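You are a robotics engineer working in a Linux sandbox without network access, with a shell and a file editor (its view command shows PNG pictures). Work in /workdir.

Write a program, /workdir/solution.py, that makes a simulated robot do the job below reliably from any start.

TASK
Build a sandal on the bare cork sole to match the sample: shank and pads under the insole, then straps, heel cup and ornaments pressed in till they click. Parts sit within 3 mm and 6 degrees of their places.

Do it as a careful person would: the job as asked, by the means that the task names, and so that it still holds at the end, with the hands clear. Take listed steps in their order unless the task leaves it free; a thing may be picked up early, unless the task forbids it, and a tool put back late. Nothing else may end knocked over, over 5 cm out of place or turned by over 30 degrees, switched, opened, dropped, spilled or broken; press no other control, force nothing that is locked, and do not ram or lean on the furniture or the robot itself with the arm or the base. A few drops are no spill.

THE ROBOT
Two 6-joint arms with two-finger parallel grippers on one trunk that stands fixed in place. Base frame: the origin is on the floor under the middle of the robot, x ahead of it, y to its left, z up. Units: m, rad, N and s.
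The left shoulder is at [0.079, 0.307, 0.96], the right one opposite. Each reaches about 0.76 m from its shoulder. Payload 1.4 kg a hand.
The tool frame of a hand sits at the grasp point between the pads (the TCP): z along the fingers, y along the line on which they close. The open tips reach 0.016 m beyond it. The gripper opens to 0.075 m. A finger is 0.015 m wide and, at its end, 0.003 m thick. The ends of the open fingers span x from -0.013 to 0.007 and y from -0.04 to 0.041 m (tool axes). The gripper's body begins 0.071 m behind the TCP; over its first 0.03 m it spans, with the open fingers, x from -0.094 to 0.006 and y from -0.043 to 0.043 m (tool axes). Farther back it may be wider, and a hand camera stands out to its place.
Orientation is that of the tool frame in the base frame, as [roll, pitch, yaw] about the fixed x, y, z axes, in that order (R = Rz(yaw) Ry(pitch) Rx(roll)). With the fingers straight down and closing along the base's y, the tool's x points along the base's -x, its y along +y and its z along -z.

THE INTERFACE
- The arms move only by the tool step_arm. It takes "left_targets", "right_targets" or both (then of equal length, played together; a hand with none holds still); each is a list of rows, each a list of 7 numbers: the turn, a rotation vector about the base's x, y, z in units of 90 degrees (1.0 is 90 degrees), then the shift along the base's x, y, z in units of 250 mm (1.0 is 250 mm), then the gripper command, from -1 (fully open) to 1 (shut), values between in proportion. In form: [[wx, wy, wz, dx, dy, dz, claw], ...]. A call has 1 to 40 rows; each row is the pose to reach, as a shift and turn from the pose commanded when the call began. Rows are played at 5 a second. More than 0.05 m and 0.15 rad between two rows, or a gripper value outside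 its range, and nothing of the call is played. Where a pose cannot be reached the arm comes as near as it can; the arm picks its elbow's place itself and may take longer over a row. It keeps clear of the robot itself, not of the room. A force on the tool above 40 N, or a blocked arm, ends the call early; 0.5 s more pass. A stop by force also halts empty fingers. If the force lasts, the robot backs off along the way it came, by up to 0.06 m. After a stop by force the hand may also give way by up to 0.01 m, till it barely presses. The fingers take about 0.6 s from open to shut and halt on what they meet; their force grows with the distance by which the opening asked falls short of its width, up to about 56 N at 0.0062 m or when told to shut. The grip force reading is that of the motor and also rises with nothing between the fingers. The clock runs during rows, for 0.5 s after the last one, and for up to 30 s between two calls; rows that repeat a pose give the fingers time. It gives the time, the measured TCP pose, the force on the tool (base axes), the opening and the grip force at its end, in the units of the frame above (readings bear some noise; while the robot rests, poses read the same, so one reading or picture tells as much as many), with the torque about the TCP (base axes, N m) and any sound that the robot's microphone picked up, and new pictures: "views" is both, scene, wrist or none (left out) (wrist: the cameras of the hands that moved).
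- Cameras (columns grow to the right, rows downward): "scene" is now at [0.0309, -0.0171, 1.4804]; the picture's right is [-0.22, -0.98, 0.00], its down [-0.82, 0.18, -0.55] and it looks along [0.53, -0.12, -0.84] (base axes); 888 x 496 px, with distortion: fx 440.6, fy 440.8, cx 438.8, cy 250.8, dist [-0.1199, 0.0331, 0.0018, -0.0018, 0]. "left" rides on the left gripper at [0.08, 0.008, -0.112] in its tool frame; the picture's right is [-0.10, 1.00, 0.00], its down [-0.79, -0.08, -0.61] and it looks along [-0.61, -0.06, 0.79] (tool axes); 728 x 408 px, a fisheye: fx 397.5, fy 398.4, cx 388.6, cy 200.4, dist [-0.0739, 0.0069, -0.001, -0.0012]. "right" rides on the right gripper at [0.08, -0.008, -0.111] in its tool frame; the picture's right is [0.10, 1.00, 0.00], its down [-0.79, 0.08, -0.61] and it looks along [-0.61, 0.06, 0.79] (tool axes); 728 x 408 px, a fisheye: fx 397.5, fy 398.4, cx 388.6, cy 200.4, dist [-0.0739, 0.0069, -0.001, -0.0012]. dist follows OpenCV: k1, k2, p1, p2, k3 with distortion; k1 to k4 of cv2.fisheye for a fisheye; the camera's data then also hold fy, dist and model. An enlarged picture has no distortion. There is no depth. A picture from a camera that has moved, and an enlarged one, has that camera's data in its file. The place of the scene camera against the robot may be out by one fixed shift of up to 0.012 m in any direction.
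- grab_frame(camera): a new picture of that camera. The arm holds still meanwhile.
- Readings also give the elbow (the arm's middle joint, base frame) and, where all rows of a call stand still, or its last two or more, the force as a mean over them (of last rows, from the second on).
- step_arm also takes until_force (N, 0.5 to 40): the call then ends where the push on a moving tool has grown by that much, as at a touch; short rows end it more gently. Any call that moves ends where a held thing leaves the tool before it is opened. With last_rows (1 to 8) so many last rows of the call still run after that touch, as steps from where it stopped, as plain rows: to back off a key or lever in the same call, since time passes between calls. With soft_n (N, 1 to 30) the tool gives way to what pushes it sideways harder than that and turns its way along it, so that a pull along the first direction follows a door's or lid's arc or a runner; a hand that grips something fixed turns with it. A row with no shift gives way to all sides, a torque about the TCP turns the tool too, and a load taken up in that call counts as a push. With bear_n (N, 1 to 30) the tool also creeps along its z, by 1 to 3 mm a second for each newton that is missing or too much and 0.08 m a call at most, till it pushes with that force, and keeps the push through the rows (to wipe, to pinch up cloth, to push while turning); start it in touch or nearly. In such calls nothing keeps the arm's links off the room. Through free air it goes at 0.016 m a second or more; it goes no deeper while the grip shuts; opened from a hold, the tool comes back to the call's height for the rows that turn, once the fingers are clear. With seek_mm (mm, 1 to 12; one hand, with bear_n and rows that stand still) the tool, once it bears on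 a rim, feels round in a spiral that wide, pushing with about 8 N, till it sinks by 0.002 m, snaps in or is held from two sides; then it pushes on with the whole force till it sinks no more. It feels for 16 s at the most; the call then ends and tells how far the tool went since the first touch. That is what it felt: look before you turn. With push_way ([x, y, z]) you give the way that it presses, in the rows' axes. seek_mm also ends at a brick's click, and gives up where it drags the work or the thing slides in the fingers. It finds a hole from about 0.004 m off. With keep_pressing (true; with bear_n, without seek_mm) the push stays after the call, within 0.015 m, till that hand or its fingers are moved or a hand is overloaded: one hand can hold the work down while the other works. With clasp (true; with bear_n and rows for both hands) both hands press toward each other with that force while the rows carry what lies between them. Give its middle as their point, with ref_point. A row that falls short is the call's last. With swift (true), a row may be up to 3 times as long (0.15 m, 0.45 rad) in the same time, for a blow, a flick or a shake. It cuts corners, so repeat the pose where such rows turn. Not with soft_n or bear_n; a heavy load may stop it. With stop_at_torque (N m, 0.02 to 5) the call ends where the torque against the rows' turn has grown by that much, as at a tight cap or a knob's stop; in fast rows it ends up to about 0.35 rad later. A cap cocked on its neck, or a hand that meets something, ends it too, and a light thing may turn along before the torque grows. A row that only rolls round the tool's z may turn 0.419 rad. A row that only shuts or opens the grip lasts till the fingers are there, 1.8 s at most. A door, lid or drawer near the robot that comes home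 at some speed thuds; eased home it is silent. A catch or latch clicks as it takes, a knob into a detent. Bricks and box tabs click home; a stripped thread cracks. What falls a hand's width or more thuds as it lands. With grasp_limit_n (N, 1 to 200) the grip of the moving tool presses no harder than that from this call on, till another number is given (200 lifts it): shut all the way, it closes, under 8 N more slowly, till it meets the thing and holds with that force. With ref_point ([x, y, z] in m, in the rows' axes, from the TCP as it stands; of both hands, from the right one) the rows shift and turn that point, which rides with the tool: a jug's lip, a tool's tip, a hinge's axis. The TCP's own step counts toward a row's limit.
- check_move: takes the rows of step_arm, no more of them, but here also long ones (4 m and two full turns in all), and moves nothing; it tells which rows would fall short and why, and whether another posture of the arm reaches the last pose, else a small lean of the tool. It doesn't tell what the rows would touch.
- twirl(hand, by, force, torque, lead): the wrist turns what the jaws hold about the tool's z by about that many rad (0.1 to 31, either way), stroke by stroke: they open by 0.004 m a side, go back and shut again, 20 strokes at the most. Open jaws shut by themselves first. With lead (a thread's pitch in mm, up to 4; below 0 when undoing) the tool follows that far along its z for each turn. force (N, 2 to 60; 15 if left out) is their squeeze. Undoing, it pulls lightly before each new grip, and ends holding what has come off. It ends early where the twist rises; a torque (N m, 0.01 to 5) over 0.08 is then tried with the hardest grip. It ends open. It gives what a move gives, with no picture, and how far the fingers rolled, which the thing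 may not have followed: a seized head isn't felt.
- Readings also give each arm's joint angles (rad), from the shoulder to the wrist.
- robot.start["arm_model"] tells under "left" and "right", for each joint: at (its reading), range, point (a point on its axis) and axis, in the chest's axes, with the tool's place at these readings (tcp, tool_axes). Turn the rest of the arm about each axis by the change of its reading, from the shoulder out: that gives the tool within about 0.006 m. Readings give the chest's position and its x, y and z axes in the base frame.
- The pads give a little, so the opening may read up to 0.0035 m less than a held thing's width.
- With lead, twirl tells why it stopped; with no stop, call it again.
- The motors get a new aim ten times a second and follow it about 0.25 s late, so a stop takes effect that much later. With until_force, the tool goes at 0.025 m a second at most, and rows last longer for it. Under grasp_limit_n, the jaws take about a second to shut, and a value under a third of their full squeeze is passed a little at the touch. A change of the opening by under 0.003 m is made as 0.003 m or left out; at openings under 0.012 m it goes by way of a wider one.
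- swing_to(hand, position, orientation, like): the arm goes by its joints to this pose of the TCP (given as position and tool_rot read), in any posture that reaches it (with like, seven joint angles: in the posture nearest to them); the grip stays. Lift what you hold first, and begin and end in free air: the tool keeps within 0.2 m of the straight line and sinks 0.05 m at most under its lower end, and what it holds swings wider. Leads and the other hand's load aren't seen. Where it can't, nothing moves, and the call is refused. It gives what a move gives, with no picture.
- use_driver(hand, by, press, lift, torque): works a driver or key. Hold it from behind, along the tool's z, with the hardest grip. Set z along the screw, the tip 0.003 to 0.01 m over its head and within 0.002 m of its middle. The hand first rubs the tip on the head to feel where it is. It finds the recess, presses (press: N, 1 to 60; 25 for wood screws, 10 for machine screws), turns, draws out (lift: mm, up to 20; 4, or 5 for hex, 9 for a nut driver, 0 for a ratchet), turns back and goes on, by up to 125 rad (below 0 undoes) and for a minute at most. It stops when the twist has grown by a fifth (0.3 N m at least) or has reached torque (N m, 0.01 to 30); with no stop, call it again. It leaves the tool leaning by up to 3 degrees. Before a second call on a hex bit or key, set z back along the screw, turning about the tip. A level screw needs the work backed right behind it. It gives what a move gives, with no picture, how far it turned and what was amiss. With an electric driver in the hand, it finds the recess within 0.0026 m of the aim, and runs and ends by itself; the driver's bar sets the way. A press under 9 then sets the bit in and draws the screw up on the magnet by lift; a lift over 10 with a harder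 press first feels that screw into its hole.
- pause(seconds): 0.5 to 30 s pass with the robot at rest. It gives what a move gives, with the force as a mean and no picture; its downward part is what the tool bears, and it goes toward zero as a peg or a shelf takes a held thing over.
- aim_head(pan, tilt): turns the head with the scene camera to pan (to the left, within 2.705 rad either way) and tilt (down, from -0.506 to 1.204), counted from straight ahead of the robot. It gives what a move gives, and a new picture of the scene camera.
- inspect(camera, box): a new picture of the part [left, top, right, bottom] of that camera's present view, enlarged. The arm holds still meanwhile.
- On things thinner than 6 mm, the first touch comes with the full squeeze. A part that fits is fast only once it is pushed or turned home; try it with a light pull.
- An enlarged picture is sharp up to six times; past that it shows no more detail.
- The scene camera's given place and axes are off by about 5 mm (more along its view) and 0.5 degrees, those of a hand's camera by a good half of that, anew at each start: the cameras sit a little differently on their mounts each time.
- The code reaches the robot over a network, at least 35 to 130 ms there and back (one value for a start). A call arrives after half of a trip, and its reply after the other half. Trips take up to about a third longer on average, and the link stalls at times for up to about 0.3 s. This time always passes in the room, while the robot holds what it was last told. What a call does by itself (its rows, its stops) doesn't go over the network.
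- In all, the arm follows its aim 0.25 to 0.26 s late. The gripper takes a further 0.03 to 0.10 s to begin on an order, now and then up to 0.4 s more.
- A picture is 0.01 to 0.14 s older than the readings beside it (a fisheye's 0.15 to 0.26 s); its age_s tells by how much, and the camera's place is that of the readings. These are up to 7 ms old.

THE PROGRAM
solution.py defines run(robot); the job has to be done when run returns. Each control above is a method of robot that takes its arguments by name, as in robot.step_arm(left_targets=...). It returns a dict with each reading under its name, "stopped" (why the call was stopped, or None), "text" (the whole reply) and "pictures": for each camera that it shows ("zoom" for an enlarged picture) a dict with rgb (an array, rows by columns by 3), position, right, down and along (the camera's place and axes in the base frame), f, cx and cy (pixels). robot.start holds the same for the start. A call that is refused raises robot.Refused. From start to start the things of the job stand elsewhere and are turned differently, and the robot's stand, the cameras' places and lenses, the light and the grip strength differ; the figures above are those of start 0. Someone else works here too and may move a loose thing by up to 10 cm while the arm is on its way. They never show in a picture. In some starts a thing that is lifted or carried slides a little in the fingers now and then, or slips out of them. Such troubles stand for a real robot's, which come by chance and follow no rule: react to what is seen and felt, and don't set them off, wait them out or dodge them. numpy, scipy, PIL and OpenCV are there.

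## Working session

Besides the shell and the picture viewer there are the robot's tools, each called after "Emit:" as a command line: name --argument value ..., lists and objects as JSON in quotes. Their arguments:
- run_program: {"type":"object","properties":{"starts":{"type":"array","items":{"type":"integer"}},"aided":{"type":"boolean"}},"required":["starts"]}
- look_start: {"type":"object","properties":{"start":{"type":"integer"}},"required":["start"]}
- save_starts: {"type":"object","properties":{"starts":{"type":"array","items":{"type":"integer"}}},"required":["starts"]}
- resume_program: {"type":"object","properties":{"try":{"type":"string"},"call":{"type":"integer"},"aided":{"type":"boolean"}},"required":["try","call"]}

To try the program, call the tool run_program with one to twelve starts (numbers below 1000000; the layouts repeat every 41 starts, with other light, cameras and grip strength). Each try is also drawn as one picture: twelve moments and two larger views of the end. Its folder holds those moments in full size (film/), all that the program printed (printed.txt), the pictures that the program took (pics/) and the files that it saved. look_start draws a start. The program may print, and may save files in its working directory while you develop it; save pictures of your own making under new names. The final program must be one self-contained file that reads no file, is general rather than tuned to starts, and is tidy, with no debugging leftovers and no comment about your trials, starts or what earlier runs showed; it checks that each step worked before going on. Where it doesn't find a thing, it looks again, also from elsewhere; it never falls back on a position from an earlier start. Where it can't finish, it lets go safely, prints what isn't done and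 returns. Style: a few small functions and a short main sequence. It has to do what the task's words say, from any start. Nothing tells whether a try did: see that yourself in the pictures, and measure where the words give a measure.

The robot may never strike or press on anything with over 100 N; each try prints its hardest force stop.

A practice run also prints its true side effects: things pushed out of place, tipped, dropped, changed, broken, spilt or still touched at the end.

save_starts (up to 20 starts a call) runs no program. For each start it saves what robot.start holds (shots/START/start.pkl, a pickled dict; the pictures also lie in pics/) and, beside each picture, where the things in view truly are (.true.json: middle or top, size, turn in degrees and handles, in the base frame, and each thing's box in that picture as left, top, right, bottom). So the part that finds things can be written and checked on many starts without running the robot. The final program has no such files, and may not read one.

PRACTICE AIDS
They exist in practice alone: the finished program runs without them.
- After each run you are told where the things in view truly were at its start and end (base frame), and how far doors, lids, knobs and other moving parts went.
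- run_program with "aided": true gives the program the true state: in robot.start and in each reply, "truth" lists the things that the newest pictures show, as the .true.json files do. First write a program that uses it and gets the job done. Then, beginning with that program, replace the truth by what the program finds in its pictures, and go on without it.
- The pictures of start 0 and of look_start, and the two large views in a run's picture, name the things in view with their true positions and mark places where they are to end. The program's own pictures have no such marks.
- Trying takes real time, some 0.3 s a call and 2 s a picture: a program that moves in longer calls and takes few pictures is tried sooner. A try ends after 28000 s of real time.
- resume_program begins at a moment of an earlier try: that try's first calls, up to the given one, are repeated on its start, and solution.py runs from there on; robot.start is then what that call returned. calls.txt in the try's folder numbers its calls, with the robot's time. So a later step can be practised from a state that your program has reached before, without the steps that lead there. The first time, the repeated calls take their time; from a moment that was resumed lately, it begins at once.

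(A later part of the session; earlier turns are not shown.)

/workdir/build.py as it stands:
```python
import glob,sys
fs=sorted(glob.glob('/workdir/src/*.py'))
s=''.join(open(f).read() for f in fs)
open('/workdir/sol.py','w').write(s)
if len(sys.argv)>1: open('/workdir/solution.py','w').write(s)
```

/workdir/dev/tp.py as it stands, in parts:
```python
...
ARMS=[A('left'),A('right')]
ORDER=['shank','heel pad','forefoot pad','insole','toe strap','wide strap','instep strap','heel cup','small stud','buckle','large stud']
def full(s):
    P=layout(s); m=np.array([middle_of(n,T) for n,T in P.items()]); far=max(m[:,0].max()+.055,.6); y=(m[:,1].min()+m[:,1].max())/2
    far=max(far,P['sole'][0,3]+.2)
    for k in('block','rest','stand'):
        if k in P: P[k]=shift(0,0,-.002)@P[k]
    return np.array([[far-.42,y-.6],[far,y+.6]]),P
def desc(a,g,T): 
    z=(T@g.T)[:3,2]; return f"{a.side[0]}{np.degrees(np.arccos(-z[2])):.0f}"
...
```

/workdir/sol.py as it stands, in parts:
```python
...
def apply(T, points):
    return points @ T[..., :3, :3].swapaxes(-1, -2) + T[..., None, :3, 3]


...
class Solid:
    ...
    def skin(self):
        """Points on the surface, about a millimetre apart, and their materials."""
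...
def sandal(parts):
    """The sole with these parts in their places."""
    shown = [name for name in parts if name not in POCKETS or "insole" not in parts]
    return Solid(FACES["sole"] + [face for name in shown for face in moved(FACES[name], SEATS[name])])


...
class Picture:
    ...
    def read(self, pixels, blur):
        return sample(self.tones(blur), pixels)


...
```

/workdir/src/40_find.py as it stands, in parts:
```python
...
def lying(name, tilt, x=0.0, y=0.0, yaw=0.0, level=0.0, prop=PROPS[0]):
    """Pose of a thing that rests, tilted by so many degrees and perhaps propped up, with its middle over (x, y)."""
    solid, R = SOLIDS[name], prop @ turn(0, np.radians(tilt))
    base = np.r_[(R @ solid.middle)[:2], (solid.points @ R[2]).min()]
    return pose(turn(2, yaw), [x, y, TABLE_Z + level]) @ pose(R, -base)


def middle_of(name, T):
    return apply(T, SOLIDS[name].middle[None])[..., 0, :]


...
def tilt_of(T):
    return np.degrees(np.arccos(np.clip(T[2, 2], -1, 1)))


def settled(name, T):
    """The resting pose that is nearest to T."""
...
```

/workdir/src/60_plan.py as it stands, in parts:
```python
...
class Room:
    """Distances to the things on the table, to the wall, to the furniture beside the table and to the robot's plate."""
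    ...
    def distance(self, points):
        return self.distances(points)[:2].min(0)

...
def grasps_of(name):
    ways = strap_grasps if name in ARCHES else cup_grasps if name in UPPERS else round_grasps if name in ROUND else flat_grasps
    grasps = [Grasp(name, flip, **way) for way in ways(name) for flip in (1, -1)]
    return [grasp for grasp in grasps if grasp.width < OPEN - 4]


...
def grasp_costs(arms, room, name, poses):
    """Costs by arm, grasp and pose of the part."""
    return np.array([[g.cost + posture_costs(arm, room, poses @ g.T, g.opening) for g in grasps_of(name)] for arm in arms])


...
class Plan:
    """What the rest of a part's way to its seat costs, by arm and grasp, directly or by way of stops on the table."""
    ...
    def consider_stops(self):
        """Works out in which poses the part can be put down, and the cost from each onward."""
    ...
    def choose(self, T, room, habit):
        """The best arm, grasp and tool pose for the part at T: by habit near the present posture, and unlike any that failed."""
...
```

```bash
cd /workdir && cat src/85_fit.py src/90_main.py; cat dev/harness.py; cat full.sh sum.sh t.sh dev/res.py dev/tp.py
```

```text
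# ---------------------------------------------------------------- fitting the parts

DEPTHS = {**dict.fromkeys(SEATS, TAB), **{name: pocket[3] for name, pocket in POCKETS.items()}, "insole": TOP - FLOOR, **PINS}
SEARCH = [(0, 0), (0, 0), (1.3, 0), (-1.3, 0), (0, 0), (2.6, 0), (-2.6, 0), (0, 1.2), (0, -1.2), (0, 0), (3.9, 0), (-3.9, 0)]
FORCES = (12, 19, 24, 28, 32, 35)
SHOULDER, WRIST_JOINTS = np.array([0, 1, 0, 0, 0, 0]), np.array([0, 0, 0, 1, 1, 1])


def look_at_seat(bench, hand, name):
    T = bench.poses["sole"] @ SEATS[name]
    around = np.array(list(itertools.product((-0.05, 0.05), (-0.05, 0.05), (0.005,))))
    return hand.look(np.r_[apply(T, np.r_[around, few(SOLIDS[name].points)]), hand.tool[None, :3, 3]])


def sight_seat(bench, hand, picture, name):
    """Measures the sole in a picture, unless the held part hides it, and gives the pose in which the part belongs."""
    T, solid, others = bench.poses["sole"], bench.solid("sole"), bench.in_view(hand, "sole")
    prior = belief(T, T @ SEATS[name], [0.004, 0.004, 0.002, 0.01, 0.01, 0.02])
    fit = best_fit((Fit([(picture, others)], solid, T, prior, reaches(picture, T @ SEATS[name], first),
                        swung(picture, solid, T, reach, others[-2:]), 1500)
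                    for reach, first in ((0.01, 4), (0.003, 8), (0.02, 4))), 0.8)
    trace("sole", hand, picture, solid, fit, T, others)
    if fit.quality > 0.45:
        bench.poses["sole"] = fit.T
    elif fit.seen > 60:
        raise Trouble("the sole is not where it was")
    if name not in CARRIERS:
        return bench.poses["sole"] @ SEATS[name]
    T, solid = bench.poses["sole"] @ SEATS[CARRIERS[name]], CLOSE_UP[CARRIERS[name]]
    others.append((sandal(tuple(part for part in bench.built if part != CARRIERS[name])), bench.poses["sole"]))
    fit = Fit([(picture, others)], solid, T, [0.0004] * 3 + [0.015, 0.005, 0.01], reaches(picture, T, 2))
    trace("carrier", hand, picture, solid, fit, T, others)
    return fit.T @ inv(SEATS[CARRIERS[name]]) @ SEATS[name]


def sight_held(bench, hand):
    """Measures the held part and its seat in one picture."""
    picture = look_at_seat(bench, hand, hand.held)
    check_hold(bench, hand, picture)
    return sight_seat(bench, hand, picture, hand.held)


def span_of(name):
    return 0 if name in ROUND else 0.007 if name == "buckle" else 0.8 * SOLIDS[name].high[:2].max()


def miss_of(name, off):
    """The farthest sideways shift of a part's mating points, for this gap between two poses."""
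    return np.hypot(*off[:2]) + span_of(name) * abs(off[5])


def mouth_of(hand, seat_pose):
    """The pose at which the held part, or else the fingertips, come down on the rim of its place."""
    below = max(0, -apply(inv(hand.hold), tips(hand.width))[:, 2].min())
    return raised(seat_pose, DEPTHS[hand.held] * MM + below)


def line_up(bench, hand, twin, aside):
    """Aims the held part with the wrist, so that the shoulder alone will lower it into its place.
    Gives the pose at the mouth of that, and the turn of the joints for each metre of rise."""
    name = hand.held
    for tries in range(12):
        mouth = shift(aside) @ mouth_of(hand, sight_held(bench, hand) @ twin)
        joints, T = hand.joints, hand.tool @ hand.hold
        J, off = hand.jacobian(joints, T[:3, 3]), gap(mouth, T)
        weights = np.array([1, 1, 1, 0.01, 0.01, span_of(name) + 0.005])
        step = np.linalg.lstsq(J * (SHOULDER + WRIST_JOINTS) * weights[:, None], off * weights, rcond=None)[0]
        tilt, miss = np.hypot(*(off - J @ step)[3:5]), miss_of(name, off - J[:, 1] * off[2] / J[2, 1])
        trace("aim", off * [1e3, 1e3, 1e3, 57, 57, 57], f"miss {miss * 1e3:.1f} tilt {tilt * 57:.1f}")
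        ready = -off[2] < 8 * MM and tilt * (span_of(name) + 0.03) < (1.2 + 0.15 * tries) * MM
        if ready and miss < (0.6 + 0.1 * tries) * MM:
            return mouth, SHOULDER / J[2, 1]
        if ready and -step[1] * J[2, 1] > 1.5 * MM and -off[2] > 1 * MM:
            hand.go(joints + step * WRIST_JOINTS)
        else:
            hand.go(hand.inverse(mouth @ inv(hand.hold))[0] + SHOULDER * 4.5 * MM / J[2, 1], pace=0.01)
    raise Trouble(f"the {name} cannot be lined up")


def set_in(bench, hand, twin):
    """Lowers the held part into the mouth of its place. While it lands beside that, tries along and across the line of sight."""
    name = hand.held
    bench.travel(hand, hand.inverse(raised(mouth_of(hand, bench.poses["sole"] @ SEATS[name] @ twin), 0.012) @ inv(hand.hold))[0])
    sight = unit((hand.tool @ hand.hold - hand.tool @ hand.mount)[:3, 3] * [1, 1, 0])
    for tries, (along, across) in enumerate(SEARCH):
        mouth, rise = line_up(bench, hand, twin, (along * sight + across * np.cross(UP, sight)) * MM * (name not in INLAYS))
        level_with = hand.joints + rise * gap(mouth, hand.tool @ hand.hold)[2]
        hand.go(level_with - 3.5 * MM * rise, pace=0.002, free=False)
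        if name not in INLAYS:
            trace("landed", gap(hand.tool @ hand.hold, mouth) * [1e3, 1e3, 1e3, 57, 57, 57])
            hand.push(raised(mouth, -0.002) @ inv(hand.hold), mouth[:3, 3], -5 * UP)
        mouth = mouth_of(hand, sight_seat(bench, hand, look_at_seat(bench, hand, name), name) @ twin)
        off = gap(mouth, hand.tool @ hand.hold)
        trace("down", -off * [1e3, 1e3, 1e3, 57, 57, 57])
        if off[2] > 1.6 * MM or name in INLAYS and miss_of(name, off) < (0.9 + 0.1 * tries) * MM:
            return mouth
        hand.push(hand.tool, mouth[:3, 3], 0 * UP, 1)
        hand.go(level_with + 4.5 * MM * rise, pace=0.004)
    raise Trouble(f"the {name} does not go in")


def bear_down(hand, tool, point, forces):
    """Presses on a point, harder and harder until there is a click."""
    before = hand.rig.snaps
    for force in forces:
        hand.push(tool, point, -force * UP, 3)
        trace("pressed", force, gap(hand.tool, tool) * [1e3, 1e3, 1e3, 57, 57, 57], hand.reading("ft_force"), hand.rig.snaps - before)
        if hand.rig.snaps > before:
            break
    hand.push(tool, point, -2 * UP, 3)


def tipped(name, T):
    """Poses of an inlay that has caught on one side of its hollow."""
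    rise = DEPTHS[name] * MM / 2
    for way in turn(2, np.arange(8) * np.pi / 4)[:, 0]:
        slope = 3 * rise / np.ptp(apply(T, SOLIDS[name].points) @ way)
        yield nudged(T, np.r_[0.002 * way + rise * UP, slope * np.cross(way, UP)])


def sight_part(bench, hand, name, guess, twin):
    """Measures a part that was left in its place: gives its pose and its seat. Its range from the camera is in some doubt."""
    guess, picture = inv(bench.poses["sole"]) @ guess, look_at_seat(bench, hand, name)
    bench.poses[name] = bench.poses["sole"] @ SEATS[name]
    seat_pose, solid, others = sight_seat(bench, hand, picture, name) @ twin, SOLIDS[name], bench.in_view(hand, name)

    def fitted(T, spread):
        prior = belief(T, T, spread * np.r_[1, 1, 1, 1 / solid.high[[1, 0]], 1 / solid.radius])
        return Fit([(picture, others)], solid, T, prior, reaches(picture, T, 2.5))

    fit = fitted(seat_pose, 0.0005)
    if fit.quality < 0.85:
        guesses = [seat_pose, bench.poses["sole"] @ guess, *(tipped(name, seat_pose) if name in INLAYS else ())]
        trace("home", fit.quality)
        fit = max(fit, *(fitted(T, 0.002) for T in guesses), key=lambda f: f.quality + 0.08 * (f is fit))
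    trace("part " + name, hand, picture, solid, fit, seat_pose, others)
    if fit.quality < 0.5:
        raise Trouble(f"the {name} is not at its place")
    ray = unit(fit.T[:3, 3] - picture.T[:3, 3])
    bench.poses[name] = shift(ray * np.clip((seat_pose - fit.T)[:3, 3] @ ray, -0.005, 0.005)) @ fit.T
    return bench.poses[name], seat_pose


def fingertip_at(bench, hand, name, point, edge):
    """The best pose of the closed hand for pressing down on a point, so many mm toward the lower edge of its end."""
    turns = [turn(2, yaw) @ turn(1, np.pi + lean) for yaw in np.radians(range(0, 360, 15)) for lean in np.radians(range(-45, 46, 5))]
    tools = np.array([pose(R, point - R @ [-edge * MM * np.clip(5 * R[2, 0], -1, 1), 0, 17.2 * MM]) for R in turns])
    costs = posture_costs(hand, bench.room(name), raised(tools, 0.012), 0) + 2 * np.abs(tools[:, 2, 0])
    costs += 0.5 * np.abs(hand.inverse(tools)[0] - hand.joints).max(1)
    if np.isinf(costs.min()):
        raise Trouble("there is no room for a fingertip")
    return tools[costs.argmin()]


def press_home(bench, hand, name):
    """Presses on the top of a part with the closed fingertips."""
    point = top_of(name, bench.poses["sole"] @ SEATS[name])
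    tool, hand.opening = shift(-point) @ fingertip_at(bench, hand, name, point, 4.5), 0
    bench.travel(hand, hand.inverse(shift(point + 0.014 * UP) @ tool)[0])
    point = top_of(name, sight_seat(bench, hand, look_at_seat(bench, hand, name), name))
    tool = shift(point) @ tool
    hand.reach(raised(tool, 0.006))
    trace("over", gap(hand.tool, tool) * 1e3, tool[2, :3])
    hand.reach(raised(tool, -0.002), free=False)
    bear_down(hand, tool, point, FORCES)
    hand.reach(raised(tool, 0.01), raised(tool, 0.025))


def stroke(bench, hand, name, T, seat_pose):
    """Presses on an inlay with the closed fingertips and draws it toward its place."""
    top, way = top_of(name, T), ((seat_pose - T)[:3, 3] + 0.01 * T[:3, 2]) * [1, 1, 0]
    back, tool = hand.joints, fingertip_at(bench, hand, name, top, 7.7)
    hand.grip(0)
    hand.reach(raised(tool, 0.02), raised(tool, 0.006))
    hand.reach(raised(tool, -0.003), free=False)
    start = hand.tool
    for drag in (0.8, 1.3, 1.7, 2.1):
        hand.push(shift(way - 0.002 * UP) @ start, top, drag * unit(way) - 2.5 * UP, 1)
        trace("stroke", drag, (hand.tool - start)[:3, 3] * 1e3)
        if (hand.tool - start)[:3, 3] @ unit(way) > np.linalg.norm(way) + 1.5 * MM:
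            break
    hand.push(hand.tool, top, -6 * UP)
    hand.push(hand.tool, top, 0 * UP, 1)
    hand.go(hand.inverse(raised(hand.tool, 0.012))[0], back, pace=0.02)


def fit_in(bench, hand, twin):
    """Puts the held part into its place, and sees that it sits there and, unless it is an inlay, has clicked."""
    name, snaps = hand.held, bench.rig.snaps
    try:
        mouth = set_in(bench, hand, twin)
        if name not in INLAYS and bench.rig.snaps == snaps:
            hand.grip(0, grasp_limit_n=30 if name in ARCHES else 45)
            middle = mouth @ seat(0, CUP_MIDDLE if name == "heel cup" else 0, 0)
            bear_down(hand, raised(mouth, -DEPTHS[name] * MM) @ inv(hand.hold), middle[:3, 3], FORCES[:5])
    except Trouble:
        if bench.rig.snaps == snaps:
            raise
    T = let_go(hand)
    for _ in range(6 if name in INLAYS else 4):
        if name not in INLAYS and bench.rig.snaps > snaps:
            return
        T, seat_pose = sight_part(bench, hand, name, T, twin)
        trace("unseated", unseated(name, T, seat_pose) * 1e3)
        if name in INLAYS and unseated(name, T, seat_pose) < 1.8 * MM:
            return
        if name in INLAYS:
            stroke(bench, hand, name, T, seat_pose)
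        elif unseated(name, T, seat_pose) < 0.008 and name != "heel cup":
            press_home(bench, hand, name)
        else:
            break
    raise Trouble(f"the {name} does not sit right")


def install(bench, name):
    """Takes a part to its place, by way of the table if it has to be turned or handed over."""
    plan = Plan(bench.hands, name, bench.poses[name], bench.poses["sole"] @ SEATS[name], bench.room(name))
    for _ in range(5):
        hand = pick(bench, name, plan)
        goal, seated = plan.goal(hand, hand.grasp, inv(hand.hold))
        if seated:
            fit_in(bench, hand, inv(plan.seats[0]) @ goal)
            bench.built += (name,)
            bench.poses.pop(name, None)
            trace("built", name)
            return
        put_down(bench, hand, goal)
    raise Trouble(f"the {name} cannot be brought to its place")


# ---------------------------------------------------------------- the job

def locate(bench, name, near=None, overall=True):
    """Finds a thing: close to where it was last, then from the head, then all over the table with the hands' cameras."""
    if near is not None and name not in bench.poses:
        scan(bench, np.r_[np.clip(near[:2, 3], bench.table[0] + 0.05, bench.table[1] - 0.05), TABLE_Z])
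    if overall and name not in bench.poses:
        survey(bench)
    grid = [np.r_[bench.table[0] + (x, y), TABLE_Z] for y in np.linspace(0.14, 1.06, 6) for x in (0.1, 0.3)]
    neighbour = bench.poses.get(SUPPORTS.get(name, ("stand",))[0]) if near is None else near
    for spot in sorted(grid, key=lambda spot: 0 if neighbour is None else np.linalg.norm(spot - neighbour[:3, 3])):
        if name not in bench.poses:
            scan(bench, spot)
    if name not in bench.poses:
        raise Missing(f"the {name} is nowhere to be seen")


def build(bench, name):
    """Installs one part, and starts on it afresh after any mishap."""
    last = None
    for hand in bench.hands:
        hand.tried, hand.failed = [], []
    for tries in range(10):
        try:
            locate(bench, name, last, overall=tries % 3 != 2)
            return install(bench, name)
        except MISHAPS as trouble:
            print(f"{name}: {trouble}")
            trace("TROUBLE", trouble)
            if isinstance(trouble, Missing) and tries > 1:
                break
        for hand in bench.hands:
            hand.tried, hand.failed = [], [*hand.failed, *hand.tried]
            if hand.held:
                put_back(bench, hand)
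        last = bench.poses.pop(name, last)
        bench.strayed.add(name)
    raise Trouble(f"the {name} could not be fitted")


def prepare(bench):
    """Learns where the table and all things are, and where the hands truly are."""
    for hand in bench.hands:
        hand.synchronise()
    survey(bench)
    locate(bench, "sole")
    calibrate(bench)
    for name in wanted(bench):
        with contextlib.suppress(Trouble):
            locate(bench, name, overall=False)


def run(robot):
    bench = Bench(robot)
    try:
        prepare(bench)
        for name in SEATS:
            build(bench, name)
    except MISHAPS as trouble:
        print(f"Stopped: {trouble}. Not fitted: {', '.join(loose(bench))}.")
    for hand in bench.hands:
        with contextlib.suppress(*MISHAPS):
            bench.park(hand)
import sys,time,pickle,os; sys.path[:0]=['/workdir','/workdir/dev']
import sol
from sol import *
from logrig import Logged
np.set_printoptions(precision=1,suppress=True,linewidth=200)
U=np.array([1e3]*3+[57.3]*3)
class H:
    def __init__(s,robot):
        s.R=Logged(robot); s.out=open('trace.txt','w'); s.fits=[]; s.t0=time.time(); sol.trace=s.trace; s.bench=None; s.current=None
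    def say(s,*a):
        with np.printoptions(precision=1,suppress=True): print(f'[{len(s.R.log)-1}]',*a,flush=True,file=s.out)
    def trace(s,what,*a):
        if a and isinstance(a[0],Hand) and len(a)>3 and isinstance(a[3],Fit):
            hand,p,solid,fit,T=a[:5]; others=a[5] if len(a)>5 else ()
            o=Outline(p,solid,fit.T,others,700); im=(255*(p.rgb/255.)**.7).astype(np.uint8)
            if len(o.points):
                off,pw=o.measure(p,3)
                for x,u,b in zip(o.pixels,off,pw): cv2.circle(im,tuple((x*16).astype(int)),16,(0,255,0) if abs(u)<1.5 and b>.3 else (255,0,255),-1,cv2.LINE_AA,4)
            n=len(s.R.log)-1; cv2.imwrite(f'f{n:04d}_{what.replace(" ","_")}.jpg',im[...,::-1])
            s.fits.append((n,what,{k:v for k,v in p.__dict__.items() if k not in('rgb','blurs')},fit.T,T,hand.tool,hand.width)); pickle.dump(s.fits,open('fits.pkl','wb'))
            s.say(what,hand.side[0],f'q {fit.quality:.2f} n {fit.seen}',gap(fit.T,T)*U)
        elif what=='built': s.say('BUILT',*a,s.true_seat(a[0])); s.check(a[0])
        elif what in('touch','down','aim','pressed'): s.say(what,*a,s.true_seat(s.current,what!='pressed'))
        elif what=='gripped': s.current=a[0]; s.say(what,*a)
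        else: s.say(what,*a)
    def true_seat(s,name,mouth=False):
        from tf import TRUE
        tr=s.truth()
        if 'cork sole' not in tr: return ''
        k=[x for kk,x in tr.items() if kk.startswith(TRUE.get(name,name))]
        if not k: return ''
        S=lying('sole',0,*tr['cork sole']['centre'][:2],np.radians(tr['cork sole']['yaw']))
        return f"TRUE {((np.array(k[0]['centre'])-middle_of(name,S@SEATS[name]))*1e3-UP*DEPTHS[name]*mouth).round(1)} yaw {(k[0]['yaw']-tr['cork sole']['yaw']+90)%180-90} tilt {k[0]['tilt']}"
    def check(s,tag=''):
        b=s.bench; st=dict(table=b.table,poses=b.poses,built=b.built,correction=b.correction,hands=[{k:v for k,v in h.__dict__.items() if k!='rig'} for h in b.hands])
        n=len(s.R.log)-1; pickle.dump(st,open(f'state{n}.pkl','wb')); s.say('CHECKPOINT',tag,'t',b.rig.readings['time_s'],'wall',round(time.time()-s.t0))
    def restore(s,path):
        st=pickle.load(open(path,'rb')); b=s.bench=Bench.__new__(Bench); b.rig=Rig(s.R); b.hands=[]
        for d in st.pop('hands'):
            h=Hand.__new__(Hand); h.__dict__.update(dict(tried=[],failed=[],hold=None),**d); h.rig=b.rig; b.hands.append(h)
        b.__dict__.update(st); return b
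    def truth(s):
        d={}
        for e in s.R.log:
            for t in e.get('truth') or []: d[t['name']]=t
        return d
    def compare(s):
        from tf import TRUE
        np.set_printoptions(precision=1)
        tr=s.truth(); out=[]
        for n,T in s.bench.poses.items():
            k=[x for kk,x in tr.items() if kk.startswith(TRUE.get(n,n))]
            if k: out.append(f"{n[:6]} {(middle_of(n,T)-k[0]['centre'])*1e3}")
        s.say(' '.join(out))

def full(robot):
    h=H(robot); B=sol.Bench
    def bench(r): h.bench=B(r); return h.bench
    sol.Bench=bench; cal=sol.calibrate
    def calibrate(b): cal(b); h.compare(); h.check('calibrated')
    sol.calibrate=calibrate
    try: sol.run(h.R)
    finally:
        for n in SEATS: h.say('END',n,h.true_seat(n))
        h.say('WALL',round(time.time()-h.t0)); h.R.save()
cd /workdir; python3 build.py; cat > solution.py <<'F'
import sys; sys.path[:0]=['/workdir','/workdir/dev']
from harness import full
def run(robot): full(robot)
F
#!/bin/bash
# summary of runs with prefix $1
for d in /workdir/runs/$1*; do echo "== $(basename $d) $(grep -h WALL $d/trace.txt) built $(grep -c BUILT $d/trace.txt) landings $(grep -c '] down' $d/trace.txt) picks $(grep -c gripped $d/trace.txt) strokes $(grep -c 'stroke 0.8' $d/trace.txt)"; grep -h -E "TROUBLE" $d/trace.txt | cut -c1-110 | head -${2:-8}; grep -h -E "\] END" $d/trace.txt | python3 -c "
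import sys,re
for l in sys.stdin:
    m=re.search(r'END (.*) TRUE \[(.*)\] yaw (.*) tilt (.*)',l)
    if not m: print('   ?',l.strip()); continue
    v=[float(x) for x in m[2].split()]
    if sum(x*x for x in v)**.5>2.6 or float(m[4])>3 or abs(float(m[3]))>3 and 'stud' not in m[1] and m[1]!='heel pad': print('   OFF',m[1],v,m[3],m[4],end=';')
print()"; done
#!/bin/bash
# t.sh RUNDIR a b [exclude-regex]: trace lines of calls a..b
sed -E 's/ +/ /g; s/\[ /[/g; s/\. / /g; s/\.\]/]/g; s/-0 /0 /g' /workdir/runs/$1/trace.txt | awk -F'[][]' -v a=$2 -v b=$3 '$2>=a && $2<=b' | grep -v -E "^\[[0-9]+\] (${4:-ZZZ})" | cut -c1-135
import sys
run,n=sys.argv[1:3]; body=sys.argv[3] if len(sys.argv)>3 else 'for name in loose(b): build(b,name)'
open('/workdir/solution.py','w').write(f'''import sys; sys.path[:0]=['/workdir','/workdir/dev']
from harness import *
def run(robot):
    h=H(robot)
    try:
        b=h.restore('/workdir/runs/{run}/state{n}.pkl')
        {body}
    except Trouble as t: print('STOP',t)
    finally:
        for n in SEATS: h.say('END',n,h.true_seat(n))
        h.R.save()
''')
from lay import *
class A(Arm):
    failed=()
    def __init__(s,side): super().__init__(side); s.joints=TUCKED.copy()
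ARMS=[A('left'),A('right')]
ORDER=['shank','heel pad','forefoot pad','insole','toe strap','wide strap','instep strap','heel cup','small stud','buckle','large stud']
def full(s):
    P=layout(s); m=np.array([middle_of(n,T) for n,T in P.items()]); far=max(m[:,0].max()+.055,.6); y=(m[:,1].min()+m[:,1].max())/2
    far=max(far,P['sole'][0,3]+.2)
    for k in('block','rest','stand'):
        if k in P: P[k]=shift(0,0,-.002)@P[k]
    return np.array([[far-.42,y-.6],[far,y+.6]]),P
def desc(a,g,T): 
    z=(T@g.T)[:3,2]; return f"{a.side[0]}{np.degrees(np.arccos(-z[2])):.0f}"
if __name__=='__main__':
  for s in map(int,sys.argv[1:]):
    tab,P=full(s); built=(); out=[]; t=time.time()
    for n in ORDER:
        if n in P:
            things=lambda:[(sandal(built) if k=='sole' else SOLIDS[k],T) for k,T in P.items() if k!=n]
            room=Room(tab,things()); seat=P['sole']@SEATS[n]
            plan=Plan(ARMS,n,P[n],seat,room); txt=''; T=P[n]
            try:
              for k in range(5):
                a,g,tool=plan.choose(T,room,0); grip=g.T; Tt=tool@inv(g.T)
                goal,done=plan.goal(a,g,grip)
                txt+=(' ' if k==0 else ',')+desc(a,g,Tt)+'>'+desc(a,g,goal)[1:]; T=settled(n,goal)
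                if done: break
              else: txt+=' LOOP'
            except Trouble as e: txt+=' FAIL '+str(e)[:8]
            out.append(n[:4]+txt); del P[n]
        built+=(n,)
    print(s,round(time.time()-t),'s',' | '.join(out),flush=True)
```

```bash
cd /workdir && python3 - <<'E'
import re
s=open('dev/harness.py').read()
s=s.replace("correction=b.correction,hands=","correction=b.correction,strayed=b.strayed,hands=")
s=s.replace("b.__dict__.update(st); return b","b.strayed=set(); b.__dict__.update(st); return b")
open('dev/harness.py','w').write(s)
E
python3 build.py; cd dev; (timeout 550 python3 tp.py 0 9 > /tmp/tp1.txt 2>&1 &) ; timeout 550 python3 tp.py 17 27 > /tmp/tp2.txt 2>&1; sleep 5; cat /tmp/tp1.txt /tmp/tp2.txt; cat tf2.py; cat lay.py | head -40
```

```text
0 22 s shan l30>30,r30>30 | heel l45>45 | fore l40>40,r20>20 | inso r40>40 | toe  r15>15,r53>39,r20>20 | wide l53>39,r20>20 | inst r3>3,r47>44,r30>30 | heel r45>45,r30>30 | smal r20>20 | buck r50>50 | larg r30>30
9 14 s shan l30>30 | heel l40>40 | fore l30>30 | inso l20>20 | toe  l1>1,r53>39,r20>20 | wide r53>42,r30>30 | inst r1>1,l47>43,l30>30 | heel r45>45,l10>10 | smal r25>25 | buck r40>40 | larg r35>35
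17 22 s shan l0>0 | heel l35>35 | fore l30>30 | inso l0>0 | toe  r53>39,l0>0 | wide r1>1,r53>39,l0>0 | inst r30>54,l0>0 | heel r45>45,r45>45,l0>0 | smal l5>5 | buck r40>40 | larg l5>5
27 15 s shan l32>25,l20>20 | heel l25>25 | fore l30>30 | inso l10>10 | toe  l1>1,l53>39,l10>10 | wide r1>1,r53>39,l0>0 | inst r47>43,l10>10 | heel r45>45,l30>30 | smal r35>8,l18>25 | buck r57>51,l10>10 | larg l35>35
import sys,pickle,glob,time; sys.path[:0]=['/workdir','/workdir/dev']
from sol import *
from tf import TRUE
from mont import mont
np.set_printoptions(precision=2,suppress=True,linewidth=200)
ims=[]
for r in sys.argv[1:]:
    L=pickle.load(open(f'/workdir/runs/{r}/log.pkl','rb')); tr={}
    shots=[dict(e['pictures']['zoom'],rgb=cv2.imdecode(e['pictures']['zoom']['jpg'],1)) for e in L if e['call']=='inspect' and e['args']['camera']=='scene'][:9]
    for e in L[:18]:
        for t in e.get('truth') or []: tr.setdefault(t['name'],t)
    v=top_view(shots); t=time.time(); tab=find_table(v); F=Finder(v,tab); im=v.rgb.copy(); sc={}; f0=F.find
    def find(n,*a):
        x=f0(n,*a); sc[n]=x[0]; return x
    F.find=find
    P=F.search({n:SOLIDS[n] for n in sum(SEARCH_ORDER,())},{}); out=[]; off=middle_of('sole',P['sole'])-tr['cork sole']['centre'] if 'sole' in P else 0
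    for n in sum(SEARCH_ORDER,()):
        k=[x for kk,x in tr.items() if kk.startswith(TRUE.get(n,n)) or (n=='sign' and 'sign' in kk)]
        e=np.linalg.norm((middle_of(n,P[n])-k[0]['centre']-off)[:2])*1e3 if k and n in P else -1
        if not(n in P and 0<=e<10) or n in('sign','stand'): out.append(f"{n[:8]} {sc[n]:.2f}/{e:.0f}{'' if n in P and e<10 else ' !!'}")
        if n in P:
            for x in Outline(v,SOLIDS[n],P[n],(),400).pixels: cv2.circle(im,tuple(x.astype(int)),1,(0,255,0),-1)
    print(r,tab.ravel(),round(time.time()-t),'s',' | '.join(out),flush=True)
    a=v.pixels(np.c_[tab,[.74,.74]]).astype(int); cv2.rectangle(im,tuple(a[0]),tuple(a[1]),(255,0,0),2)
    ims.append(im[100:1300])
mont(ims[:4],'/workdir/v/m.png',1 if len(ims)<3 else 2,0.5 if len(ims)<3 else .33)
from tf import *
import glob
NAMES={**{n:n for n in SOLIDS},**TRUE,'rest':'insole rest','sign':'sample sign'}
def poses_from(tr):
    P={}
    for n,k in NAMES.items():
        k=[x for kk,x in tr.items() if kk.startswith(k)]
        if not k: continue
        t=k[0]; yaw=np.radians(t['yaw']+{'stand':180,'sign':90,'block':90,'rest':90}.get(n,0))
        if t['size'][0]<t['size'][1] and n=='rest': yaw-=np.pi/2
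        if t['size'][0]>t['size'][1] and n=='block': yaw-=np.pi/2
        P[n]=lying(n,t['tilt'],*t['centre'][:2],yaw,t['foot_top_z'][0]-.74)
    return P
def layout(s):
    tr={}
    for f in glob.glob(f'/workdir/shots/{s}/pics/*.true.json'):
        j=json.load(open(f))
        for t in (j if isinstance(j,list) else j.get('things',j)): tr[t['name']]=t
    return poses_from(tr)
if __name__=='__main__':
    F=pickle.load(open('/workdir/v/found.pkl','rb'))
    for s in range(30):
        P=layout(s); m=np.array([middle_of(n,T) for n,T in P.items()])
        print(s,[n for n in SOLIDS if n not in P],m.min(0)[:2],m.max(0)[:2],P['sole'][:2,3] if 'sole' in P else None,F[s][0].ravel() if s in F else '')
```

```bash
cd /workdir && sed -n 98,118p src/60_plan.py; cat dev/unwrap.py dev/logrig.py dev/t_flip.py | cut -c1-220
```

```text
        """Poses of the tool in which to shut the fingers: a thin part turns into line when it is pinched askew."""
        angles = np.array([-0.42, -0.21, 0.21, 0.42]) * min(1, 10 / self.width)
        turns = np.r_[turn(0, angles), turn(2, angles)] if askew else np.eye(3)[None]
        return self.T @ shift(0, 0, 0.013) @ pose(turns) @ shift(0, 0, -0.013)

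    def between(self, name, reach):
        """Points of the part (mm, tool frame) that lie in the fingers' way."""
        x, y, z = points = apply(inv(self.T), SOLIDS[name].skin[0]).T / MM
        rings = np.array(FINGER_RINGS)
        back, outer = (np.interp(-z, -rings[:, 0], rings[:, k]) for k in (2, 4))
        return points.T[(z < 17) & (x < 7.5) & (x > np.minimum(back, -7.5)) & (np.abs(y) < reach / 2 + outer)]


def strap_grasps(name):
    """From above by the edges; by the wall while it lies on an edge; and by a leg, aslant, to stand it up."""
    (line, normals), edge = arch_of(name), SLOTS[name][3] / 2 + 3
    yield from (dict(centre=(0, 0, line[:, 1].max() - 5), axis=(0, 1, 0), lean=lean, spare=4) for lean in LEANS)
    legs = [(0, z, slant) for z in (11, 13, 17, 24, 32) for slant in (-45, 43, 47, 51, 53) if z < 0.5 * line[:, 1].max()]
    walls = [(i, line[i, 1], slant) for i in np.linspace(1, len(line) // 2, 5).astype(int) for slant in range(-45, 46, 15)]
    for (i, z, slant), side in itertools.product(legs + walls, (1, -1)):
        yield dict(centre=(line[i, 0], side * (edge - (edge / 2 - 3 if slant > 30 else 9)), z), lean=side * slant, wall=True,
import sys,pickle,glob; sys.path[:0]=['/workdir','/workdir/dev']
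from sol import *
from PIL import Image
def load(run):
    d=glob.glob(f'/workdir/runs/{run}*')[-1]; F=pickle.load(open(d+'/fits.pkl','rb')); L=pickle.load(open(d+'/log.pkl','rb')); out=[]
    for n,what,pd,T,G,tool,w in F:
        p=Picture.__new__(Picture); p.__dict__.update(pd); p.blurs={}
        p.n=n; p.dir=d; out.append((n,what,p,T,G,tool,w))
    return out,L
def rgb(p,L):
    s=L[p.n]['pictures']['zoom']
    p.rgb=cv2.imdecode(s['jpg'],1) if 'jpg' in s else np.asarray(s['rgb'])
    return p
if __name__=='__main__':
    F,L=load('037'); print(L[21]['pictures']['zoom'].keys())
    ims=[]
    for n,what,p,T,G,tool,w in F:
        if n in (3,5,11,19,21,25,127,129,133,140,155,157,161) and 'strap' in what:
            name=what.replace('hold ',''); rgb(p,L)
            line=curve(mirrored(ARCHES[name]),2000); nn=normals_of(line); out=line+1.48*nn
            s=np.r_[0,np.cumsum(np.linalg.norm(np.diff(line,axis=0),axis=1))]; s-=s[-1]/2
            S=np.arange(-80,80,0.1); x=np.interp(S,s,out[:,0]); z=np.interp(S,s,out[:,1]); W=SLOTS[name][3]/2+4; Y=np.arange(-W,W,0.1)
            P=np.stack(np.broadcast_arrays(x[None],Y[:,None],z[None]),-1)*MM
            im=sample(p.rgb,p.pixels(apply(T,P.reshape(-1,3))).reshape(P.shape[:2]+(2,)))
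            nx=np.interp(S,s,nn[:,0]); nz=np.interp(S,s,nn[:,1]); eye=(inv(T)@p.T)[:3,3]/MM
            im[:,((eye[0]-x)*nx+(eye[2]-z)*nz)<0]//=4
            for k in range(0,1600,100): im[:6,k]=(0,255,0)
            cv2.putText(im,str(n),(3,30),0,1,(255,255,0)); ims.append(im[:70] if 0 else np.r_[im[:60],im[-60:]])
    cv2.imwrite('/workdir/v/m.png',np.concatenate(ims)[...,::-1])
import sys,time,pickle; sys.path[:0]=['/workdir','/workdir/dev']
import numpy as np
np.set_printoptions(precision=2,suppress=True,linewidth=200)
class Logged:
    """wraps robot; keeps every call"""
    def __init__(s,robot):
        s._r=robot; s.start=robot.start; s.Refused=robot.Refused; s.log=[dict(robot.start,n=0,call='start',args={})]; s.notes=[]
    def __getattr__(s,name):
        def f(**k):
            t=time.time(); r=getattr(s._r,name)(**k)
            e={kk:v for kk,v in r.items() if kk!='arm_model'}; e.update(call=name,args=k,n=len(s.log),wall=time.time()-t); s.log.append(e); return r
        return f
    def save(s):
        import cv2
        for e in s.log:
            if e.get('pictures'): e['pictures']={k:dict(v,rgb=None,jpg=cv2.imencode('.jpg',np.asarray(v['rgb']),[1,97,cv2.IMWRITE_JPEG_SAMPLING_FACTOR,cv2.IMWRITE_JPEG_SAMPLING_FACTOR_444])[1]) for k,v in e['pictures'].i
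        pickle.dump(s.log,open('log.pkl','wb'))
import sys,re,glob; sys.path[:0]=['/workdir','/workdir/dev']
from unwrap import *
np.set_printoptions(precision=3,suppress=True,linewidth=200)
def uneven(p,name,T,others):
    solid=SOLIDS[name]; r=solid.high[0]/MM
    pts=np.concatenate([level(circle(k*r,n=40),STUD_PIN) for k in (.5,.62,.74,.86)])*MM
    px=p.pixels(apply(T,pts)); rays=(px-p.centre)/p.f; z,face=solid.hit(inv(p.T)@T,rays)
    ok=np.abs(z-apply(inv(p.T)@T,pts)[:,2])<.3*MM
    for s,P in others: ok&=s.hit(inv(p.T)@P,rays)[0]>z
    b=p.read(px[None,ok],0.8)[0,:,0] if ok.any() else [0]
    return np.diff(np.percentile(b,[10,90]))[0],np.diff(np.percentile(b,[25,75]))[0],ok.sum()
for d in sorted(sum((glob.glob(f'/workdir/runs/{p}*') for p in sys.argv[1:]),[])):
    F,L=load(d.split('/')[-1]); last=None
    for n,what,p,T,G,tool,w in F:
        name=what.replace('hold ','')
        if name in STUDS and np.linalg.norm(T[:3,3]-tool[:3,3])<.12 and p.scale(T[:3,3])>1500 and (what,p.scale(T[:3,3])>6000)!=last:
            last=(what,p.scale(T[:3,3])>6000)
            rgb(p,L); others=[(fingers(round(w,1)),tool)]; out=[]
            tl=[t['tilt'] for t in L[n].get('truth') or [] if t['name'].startswith(name[:5]+' dome')]
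            X=T@seat(0,0,8.1)@pose(turn(0,np.pi*(T[2,2]>0)))@seat(0,0,-8.1)
            f=Fit([(p,others)],SOLIDS[name],X,[.002,.002,.002,.01,.01,.1],reaches(p,X,1.5))
            print(name[:5],tl,'%.0f'%(p.scale(T[:3,3])/1e3),'elev %.2f'%unit(p.T[:3,3]-T[:3,3])[2],np.array([f.quality,*uneven(p,name,f.T,others)]),d.split('/')[-1],n,what[:4])
```

```bash
cd /workdir/dev && cat > tp2.py <<'E'
from tp import *
rng=np.random.default_rng(int(sys.argv[1]))
CASES=[('small stud',180),('small stud',140),('small stud',90),('small stud',43),('large stud',180),('large stud',90),('large stud',32),('buckle',180),('buckle',0),('toe strap',180),('wide strap',180),('instep strap',180),('heel cup',-148),('heel pad',90),('shank',0),('insole',0),('forefoot pad',0)]
for s in map(int,sys.argv[2:]):
    tab,P0=full(s)
    for n,tilt in CASES:
        built=tuple(ORDER[:ORDER.index(n)]); P={k:T for k,T in P0.items() if k not in built}
        if n not in P: continue
        things=[(sandal(built) if k=='sole' else SOLIDS[k],T) for k,T in P.items() if k!=n]
        room=Room(tab,things); seat=P['sole']@SEATS[n]; t=time.time()
        for _ in range(200):
            x,y=middle_of(n,P[n])[:2]+rng.uniform(-.1,.1,2)
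            T=lying(n,tilt,x,y,rng.uniform(0,6.28))
            pts=apply(T,few(SOLIDS[n].skin[0]))
            if room.distance(pts).min()>0.002 and (pts[:,:2]>tab[0]).all() and (pts[:,:2]<tab[1]).all(): break
        plan=Plan(ARMS,n,T,seat,room); txt=''
        try:
              for k in range(5):
                a,g,tool=plan.choose(T,room,0); grip=g.T; Tt=tool@inv(g.T)
                goal,done=plan.goal(a,g,grip)
                txt+=(' ' if k==0 else ',')+desc(a,g,Tt)+'>'+desc(a,g,goal)[1:]+f'[{tilt_of(goal):.0f}]'; T=settled(n,goal)
                if done: break
              else: txt+=' LOOP'
        except Trouble as e: txt+=' FAIL '+str(e)[:18]
        print(s,n,tilt,f'({x:.2f},{y:.2f}) free {room.distance(pts).min()*1e3:.0f}',txt,round(time.time()-t),'s',flush=True)
E
(timeout 570 python3 tp2.py 1 3 9 > /tmp/tp1.txt 2>&1 &) ; timeout 570 python3 tp2.py 2 12 27 > /tmp/tp2.txt 2>&1; sleep 15; cat /tmp/tp1.txt /tmp/tp2.txt
```

```text
3 small stud 180 (0.51,-0.18) free 33  r45>39[96],r0>47[43],l18>25[0] 3 s
3 small stud 140 (0.59,-0.31) free 62  r23>30[90],r0>47[43],l18>25[0] 4 s
3 small stud 90 (0.57,-0.29) free 62  r45>2[43],l23>20[0] 1 s
3 small stud 43 (0.41,-0.22) free 56  r8>35[0] 0 s
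3 large stud 180 (0.30,-0.06) free 62  r45>39[96],l40>50[0] 3 s
3 large stud 90 (0.32,-0.19) free 62  l40>50[0] 0 s
3 large stud 32 (0.43,-0.07) free 24  l22>10[0] 0 s
3 buckle 180 (0.47,-0.18) free 16  FAIL no hand can get at 7 s
3 buckle 0 (0.52,-0.19) free 28  r10>10[0],l10>10[0] 2 s
3 toe strap 180 (0.37,0.06) free 41  r47>42[93],l53>39[3],l10>10[0] 2 s
3 wide strap 180 (0.36,0.20) free 41  r54>45[90],l53>42[0],l10>10[0] 3 s
3 instep strap 180 (0.33,-0.18) free 22  r46>45[90],l47>43[0],l10>10[0] 4 s
3 heel cup -148 (0.56,-0.09) free 2  r47>45[120],r45>45[0],l0>0[0] 7 s
3 heel pad 90 (0.42,0.29) free 20  l40>50[0] 0 s
3 shank 0 (0.60,0.56) free 39  l50>50[0],l0>0[0] 1 s
3 insole 0 (0.40,0.37) free 12  l0>0[0] 0 s
3 forefoot pad 0 (0.68,0.36) free 4  l50>50[0],l10>10[0] 1 s
9 small stud 180 (0.50,-0.27) free 62  r45>39[96],r0>47[43],r13>30[0] 4 s
9 small stud 140 (0.51,-0.22) free 37  r5>45[90],r0>47[43],r13>30[0] 3 s
9 small stud 90 (0.52,-0.24) free 62  r0>47[43],r13>30[0] 1 s
9 small stud 43 (0.54,-0.15) free 32  r12>55[0] 1 s
9 large stud 180 (0.54,-0.18) free 62  r45>39[96],l35>55[0] 3 s
9 large stud 90 (0.57,-0.26) free 62  FAIL no hand can get at 1 s
9 large stud 32 (0.59,-0.21) free 62  r22>22[32],l7>25[0] 1 s
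9 buckle 180 (0.66,-0.31) free 30  FAIL no hand can get at 10 s
9 buckle 0 (0.62,-0.32) free 62  r30>30[0] 0 s
9 toe strap 180 (0.41,0.09) free 35  r48>42[93],r53>39[3],r20>20[0] 2 s
9 wide strap 180 (0.49,-0.25) free 4  r45>45[90],r53>42[0],r30>30[0] 2 s
9 instep strap 180 (0.41,-0.30) free 62  r45>45[90],l47>44[0],l30>30[0] 2 s
12 large stud 180 (0.44,-0.51) free 62  r45>39[96],r35>55[0] 4 s
12 large stud 90 (0.41,-0.45) free 60  r35>55[0] 0 s
12 large stud 32 (0.43,-0.56) free 62  r10>25[0] 0 s
12 toe strap 180 (0.38,-0.23) free 61  l46>42[93],l53>39[3],l0>0[0] 2 s
12 wide strap 180 (0.38,-0.48) free 32  r45>45[90],r53>42[0],r10>10[0] 4 s
12 instep strap 180 (0.40,-0.29) free 62  r47>43[90],r45>47[0],r10>10[0] 4 s
12 heel cup -148 (0.55,-0.20) free 10  r32>60[120],r45>45[0],r0>0[0] 6 s
12 heel pad 90 (0.57,0.43) free 62  FAIL no hand can get at 0 s
12 shank 0 (0.51,0.23) free 29  l20>20[0] 0 s
12 insole 0 (0.43,0.16) free 20  l0>0[0],r0>0[0] 1 s
12 forefoot pad 0 (0.45,0.14) free 62  l0>0[0] 0 s
27 small stud 180 (0.59,-0.29) free 62  r45>39[96],r0>47[43],l13>30[0] 3 s
27 small stud 140 (0.48,-0.17) free 62  r50>38[52],l13>30[0] 3 s
27 small stud 90 (0.52,-0.30) free 62  r0>47[43],l13>30[0] 1 s
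27 small stud 43 (0.64,-0.33) free 62  r13>3[43],l18>25[0] 1 s
27 large stud 180 (0.63,-0.11) free 62  r45>39[96],l35>55[0] 3 s
27 large stud 90 (0.52,-0.02) free 62  r47>13[32],l12>20[0] 1 s
27 large stud 32 (0.54,-0.05) free 62  l47>15[0] 0 s
27 buckle 180 (0.77,-0.08) free 2  FAIL no hand can get at 7 s
27 buckle 0 (0.66,-0.18) free 62  r40>40[0],l10>10[0] 3 s
27 toe strap 180 (0.50,0.01) free 6  r47>42[93],l53>39[3],l10>10[0] 2 s
27 wide strap 180 (0.54,-0.23) free 19  r45>45[90],r53>39[0],l0>0[0] 2 s
27 instep strap 180 (0.49,-0.20) free 62  r45>45[90],l51>39[0],l0>0[0] 2 s
27 heel cup -148 (0.46,0.07) free 62  r47>45[120],r45>45[0],l30>30[0] 5 s
27 heel pad 90 (0.63,0.39) free 6  FAIL no hand can get at 0 s
27 shank 0 (0.71,0.38) free 54  FAIL no hand can get at 1 s
27 insole 0 (0.56,0.53) free 47  l5>5[0],l5>5[0] 0 s
27 forefoot pad 0 (0.58,0.36) free 52  l20>20[0] 0 s
```

```bash
cd /workdir/dev && cat > tp3.py <<'E'
from tp import *
tab,P0=full(3); n='buckle'; built=tuple(ORDER[:ORDER.index(n)]); P={k:T for k,T in P0.items() if k not in built}
things=[(sandal(built) if k=='sole' else SOLIDS[k],T) for k,T in P.items() if k!=n]
room=Room(tab,things); seat=P['sole']@SEATS[n]
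T=lying(n,180,.40,-.3,0.3); plan=Plan(ARMS,n,T,seat,room); plan.consider_stops()
G=grasps_of(n); own=grasp_costs(ARMS,room,n,T@plan.twins).min((0,2))
for g,o,a in zip(G,own,plan.ahead.min(0)):
    if np.isfinite(o) or not g.final and g.T[0,1]**2>.9: print(g.T[:3,2].round(2),(g.T[:3,3]*1e3).round(1),round(g.width,1),round(o,1),round(a,1))
print(SOLIDS[n].low*1e3,SOLIDS[n].high*1e3)
X=lying(n,75,.4,-.3,0); print(tilt_of(settled(n,X)))
E
python3 tp3.py | awk 'NR%2' | head -70
```

```text
[ 0. -0.  1.] [  0.1   4.  -13.5] 55.7 2.5 inf
[ 0. -0.  1.] [  0.1   0.  -13.5] 55.7 2.5 inf
[ 0. -0.  1.] [  0.1  -4.  -13.5] 55.7 2.5 inf
[ 0.   -0.26  0.97] [  0.1   7.6 -12. ] 55.7 3.9 inf
[ 0.   -0.26  0.97] [  0.1   3.8 -13. ] 55.7 2.9 inf
[ 0.   -0.26  0.97] [  0.1  -0.1 -14. ] 55.7 2.7 inf
[ 0.   -0.5   0.87] [ 0.1 10.7 -9.6] 55.7 inf inf
[ 0.   -0.5   0.87] [  0.1   7.3 -11.6] 55.7 inf inf
[ 0.   -0.5   0.87] [  0.1   3.8 -13.6] 55.7 3.3 inf
[ 0.   -0.71  0.71] [ 0.1 13.1 -6.4] 55.7 inf 15.6
[ 0.   -0.71  0.71] [ 0.1 10.3 -9.3] 55.7 inf 16.1
[ 0.   -0.71  0.71] [  0.1   7.4 -12.1] 55.7 inf 16.3
[ 0.   -0.87  0.5 ] [ 0.1 14.6 -2.8] 55.7 inf 11.8
[ 0.   -0.87  0.5 ] [ 0.1 12.6 -6.2] 55.7 inf 11.9
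[ 0.   -0.87  0.5 ] [ 0.1 10.6 -9.7] 55.7 inf 12.0
[ 0.   -0.97  0.26] [ 0.  15.   1.1] 55.7 inf 11.1
[ 0.   -0.97  0.26] [ 0.  14.  -2.8] 55.7 inf 11.1
[ 0.   -0.97  0.26] [ 0.  13.  -6.6] 55.7 inf 11.2
[ 0. -1. -0.] [ 0.  14.5  5. ] 55.7 inf 10.7
[ 0. -1. -0.] [ 0.  14.5  1. ] 55.7 inf 10.7
[ 0. -1. -0.] [ 0.  14.5 -3. ] 55.7 inf 10.7
[ 0.   -0.97 -0.26] [ 0.  13.   8.6] 55.7 inf 10.5
[ 0.   -0.97 -0.26] [ 0.  14.   4.8] 55.7 inf 10.5
[ 0.   -0.97 -0.26] [ 0.  15.   0.9] 55.7 inf 10.5
[ 0.   -0.87 -0.5 ] [ 0.  10.6 11.7] 55.7 inf 10.8
[ 0.   -0.87 -0.5 ] [ 0.  12.6  8.3] 55.7 inf 10.8
[ 0.   -0.87 -0.5 ] [ 0.  14.6  4.8] 55.7 inf 10.8
[ 0.   -0.71 -0.71] [ 0.   7.4 14.1] 55.7 inf 11.3
[ 0.   -0.71 -0.71] [ 0.  10.3 11.3] 55.7 inf 11.2
[ 0.   -0.71 -0.71] [ 0.  13.1  8.4] 55.7 inf 11.2
[ 0.   -0.5  -0.87] [ 0.   3.8 15.6] 55.7 inf 14.1
[ 0.   -0.5  -0.87] [ 0.   7.2 13.6] 55.7 inf 14.6
[ 0.   -0.5  -0.87] [ 0.  10.7 11.6] 55.7 inf 13.4
[ 0.   -0.26 -0.97] [ 0.1 -0.1 16. ] 55.7 inf 13.2
[ 0.   -0.26 -0.97] [ 0.1  3.8 15. ] 55.7 inf 13.9
[ 0.   -0.26 -0.97] [ 0.1  7.6 14. ] 55.7 inf 14.7
[ 0.  0. -1.] [ 0.1 -4.  15.5] 55.7 inf 12.5
[ 0.  0. -1.] [ 0.1  0.  15.5] 55.7 inf 12.5
[ 0.  0. -1.] [ 0.1  4.  15.5] 55.7 inf 12.5
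[ 0.    0.26 -0.97] [ 0.1 -7.6 14. ] 55.7 inf 14.7
[ 0.    0.26 -0.97] [ 0.1 -3.8 15. ] 55.7 inf 14.0
[ 0.    0.26 -0.97] [ 0.1  0.1 16. ] 55.7 inf 13.3
[ 0.    0.5  -0.87] [  0.1 -10.7  11.6] 55.7 inf 11.8
[ 0.    0.5  -0.87] [ 0.1 -7.2 13.6] 55.7 inf 11.8
[ 0.    0.5  -0.87] [ 0.1 -3.8 15.6] 55.7 inf 12.0
[ 0.    0.71 -0.71] [  0.1 -13.1   8.4] 55.7 inf 11.1
[ 0.    0.71 -0.71] [  0.1 -10.3  11.3] 55.7 inf 11.1
[ 0.    0.71 -0.71] [ 0.1 -7.4 14.1] 55.7 inf 11.2
[ 0.    0.87 -0.5 ] [  0.1 -14.6   4.8] 55.7 inf 10.7
[ 0.    0.87 -0.5 ] [  0.1 -12.6   8.3] 55.7 inf 10.7
[ 0.    0.87 -0.5 ] [  0.1 -10.6  11.7] 55.7 inf 10.7
[ 0.    0.97 -0.26] [  0.1 -15.    0.9] 55.7 inf 10.5
[ 0.    0.97 -0.26] [  0.1 -14.    4.8] 55.7 inf 10.5
[ 0.    0.97 -0.26] [  0.1 -13.    8.6] 55.7 inf 10.5
[ 0.  1. -0.] [  0.1 -14.5  -3. ] 55.7 inf 10.8
[ 0.  1. -0.] [  0.1 -14.5   1. ] 55.7 inf 10.8
[ 0.  1. -0.] [  0.1 -14.5   5. ] 55.7 inf 10.8
[0.   0.97 0.26] [  0.1 -13.   -6.6] 55.7 inf 11.3
[0.   0.97 0.26] [  0.1 -14.   -2.8] 55.7 inf 11.2
[0.   0.97 0.26] [  0.1 -15.    1.1] 55.7 inf 11.2
[0.   0.87 0.5 ] [  0.1 -10.6  -9.7] 55.7 inf 14.5
[0.   0.87 0.5 ] [  0.1 -12.6  -6.2] 55.7 inf 14.2
[0.   0.87 0.5 ] [  0.1 -14.6  -2.8] 55.7 inf 13.4
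[0.   0.71 0.71] [  0.1  -7.4 -12.1] 55.7 4.1 inf
[0.   0.71 0.71] [  0.1 -10.3  -9.3] 55.7 inf inf
[0.   0.71 0.71] [  0.1 -13.1  -6.4] 55.7 inf 27.2
[0.   0.5  0.87] [  0.1  -3.8 -13.6] 55.7 3.2 inf
[0.   0.5  0.87] [  0.1  -7.3 -11.6] 55.7 inf inf
[0.   0.5  0.87] [  0.1 -10.7  -9.6] 55.7 inf inf
[0.   0.26 0.97] [  0.1   0.1 -14. ] 55.7 2.7 inf
```

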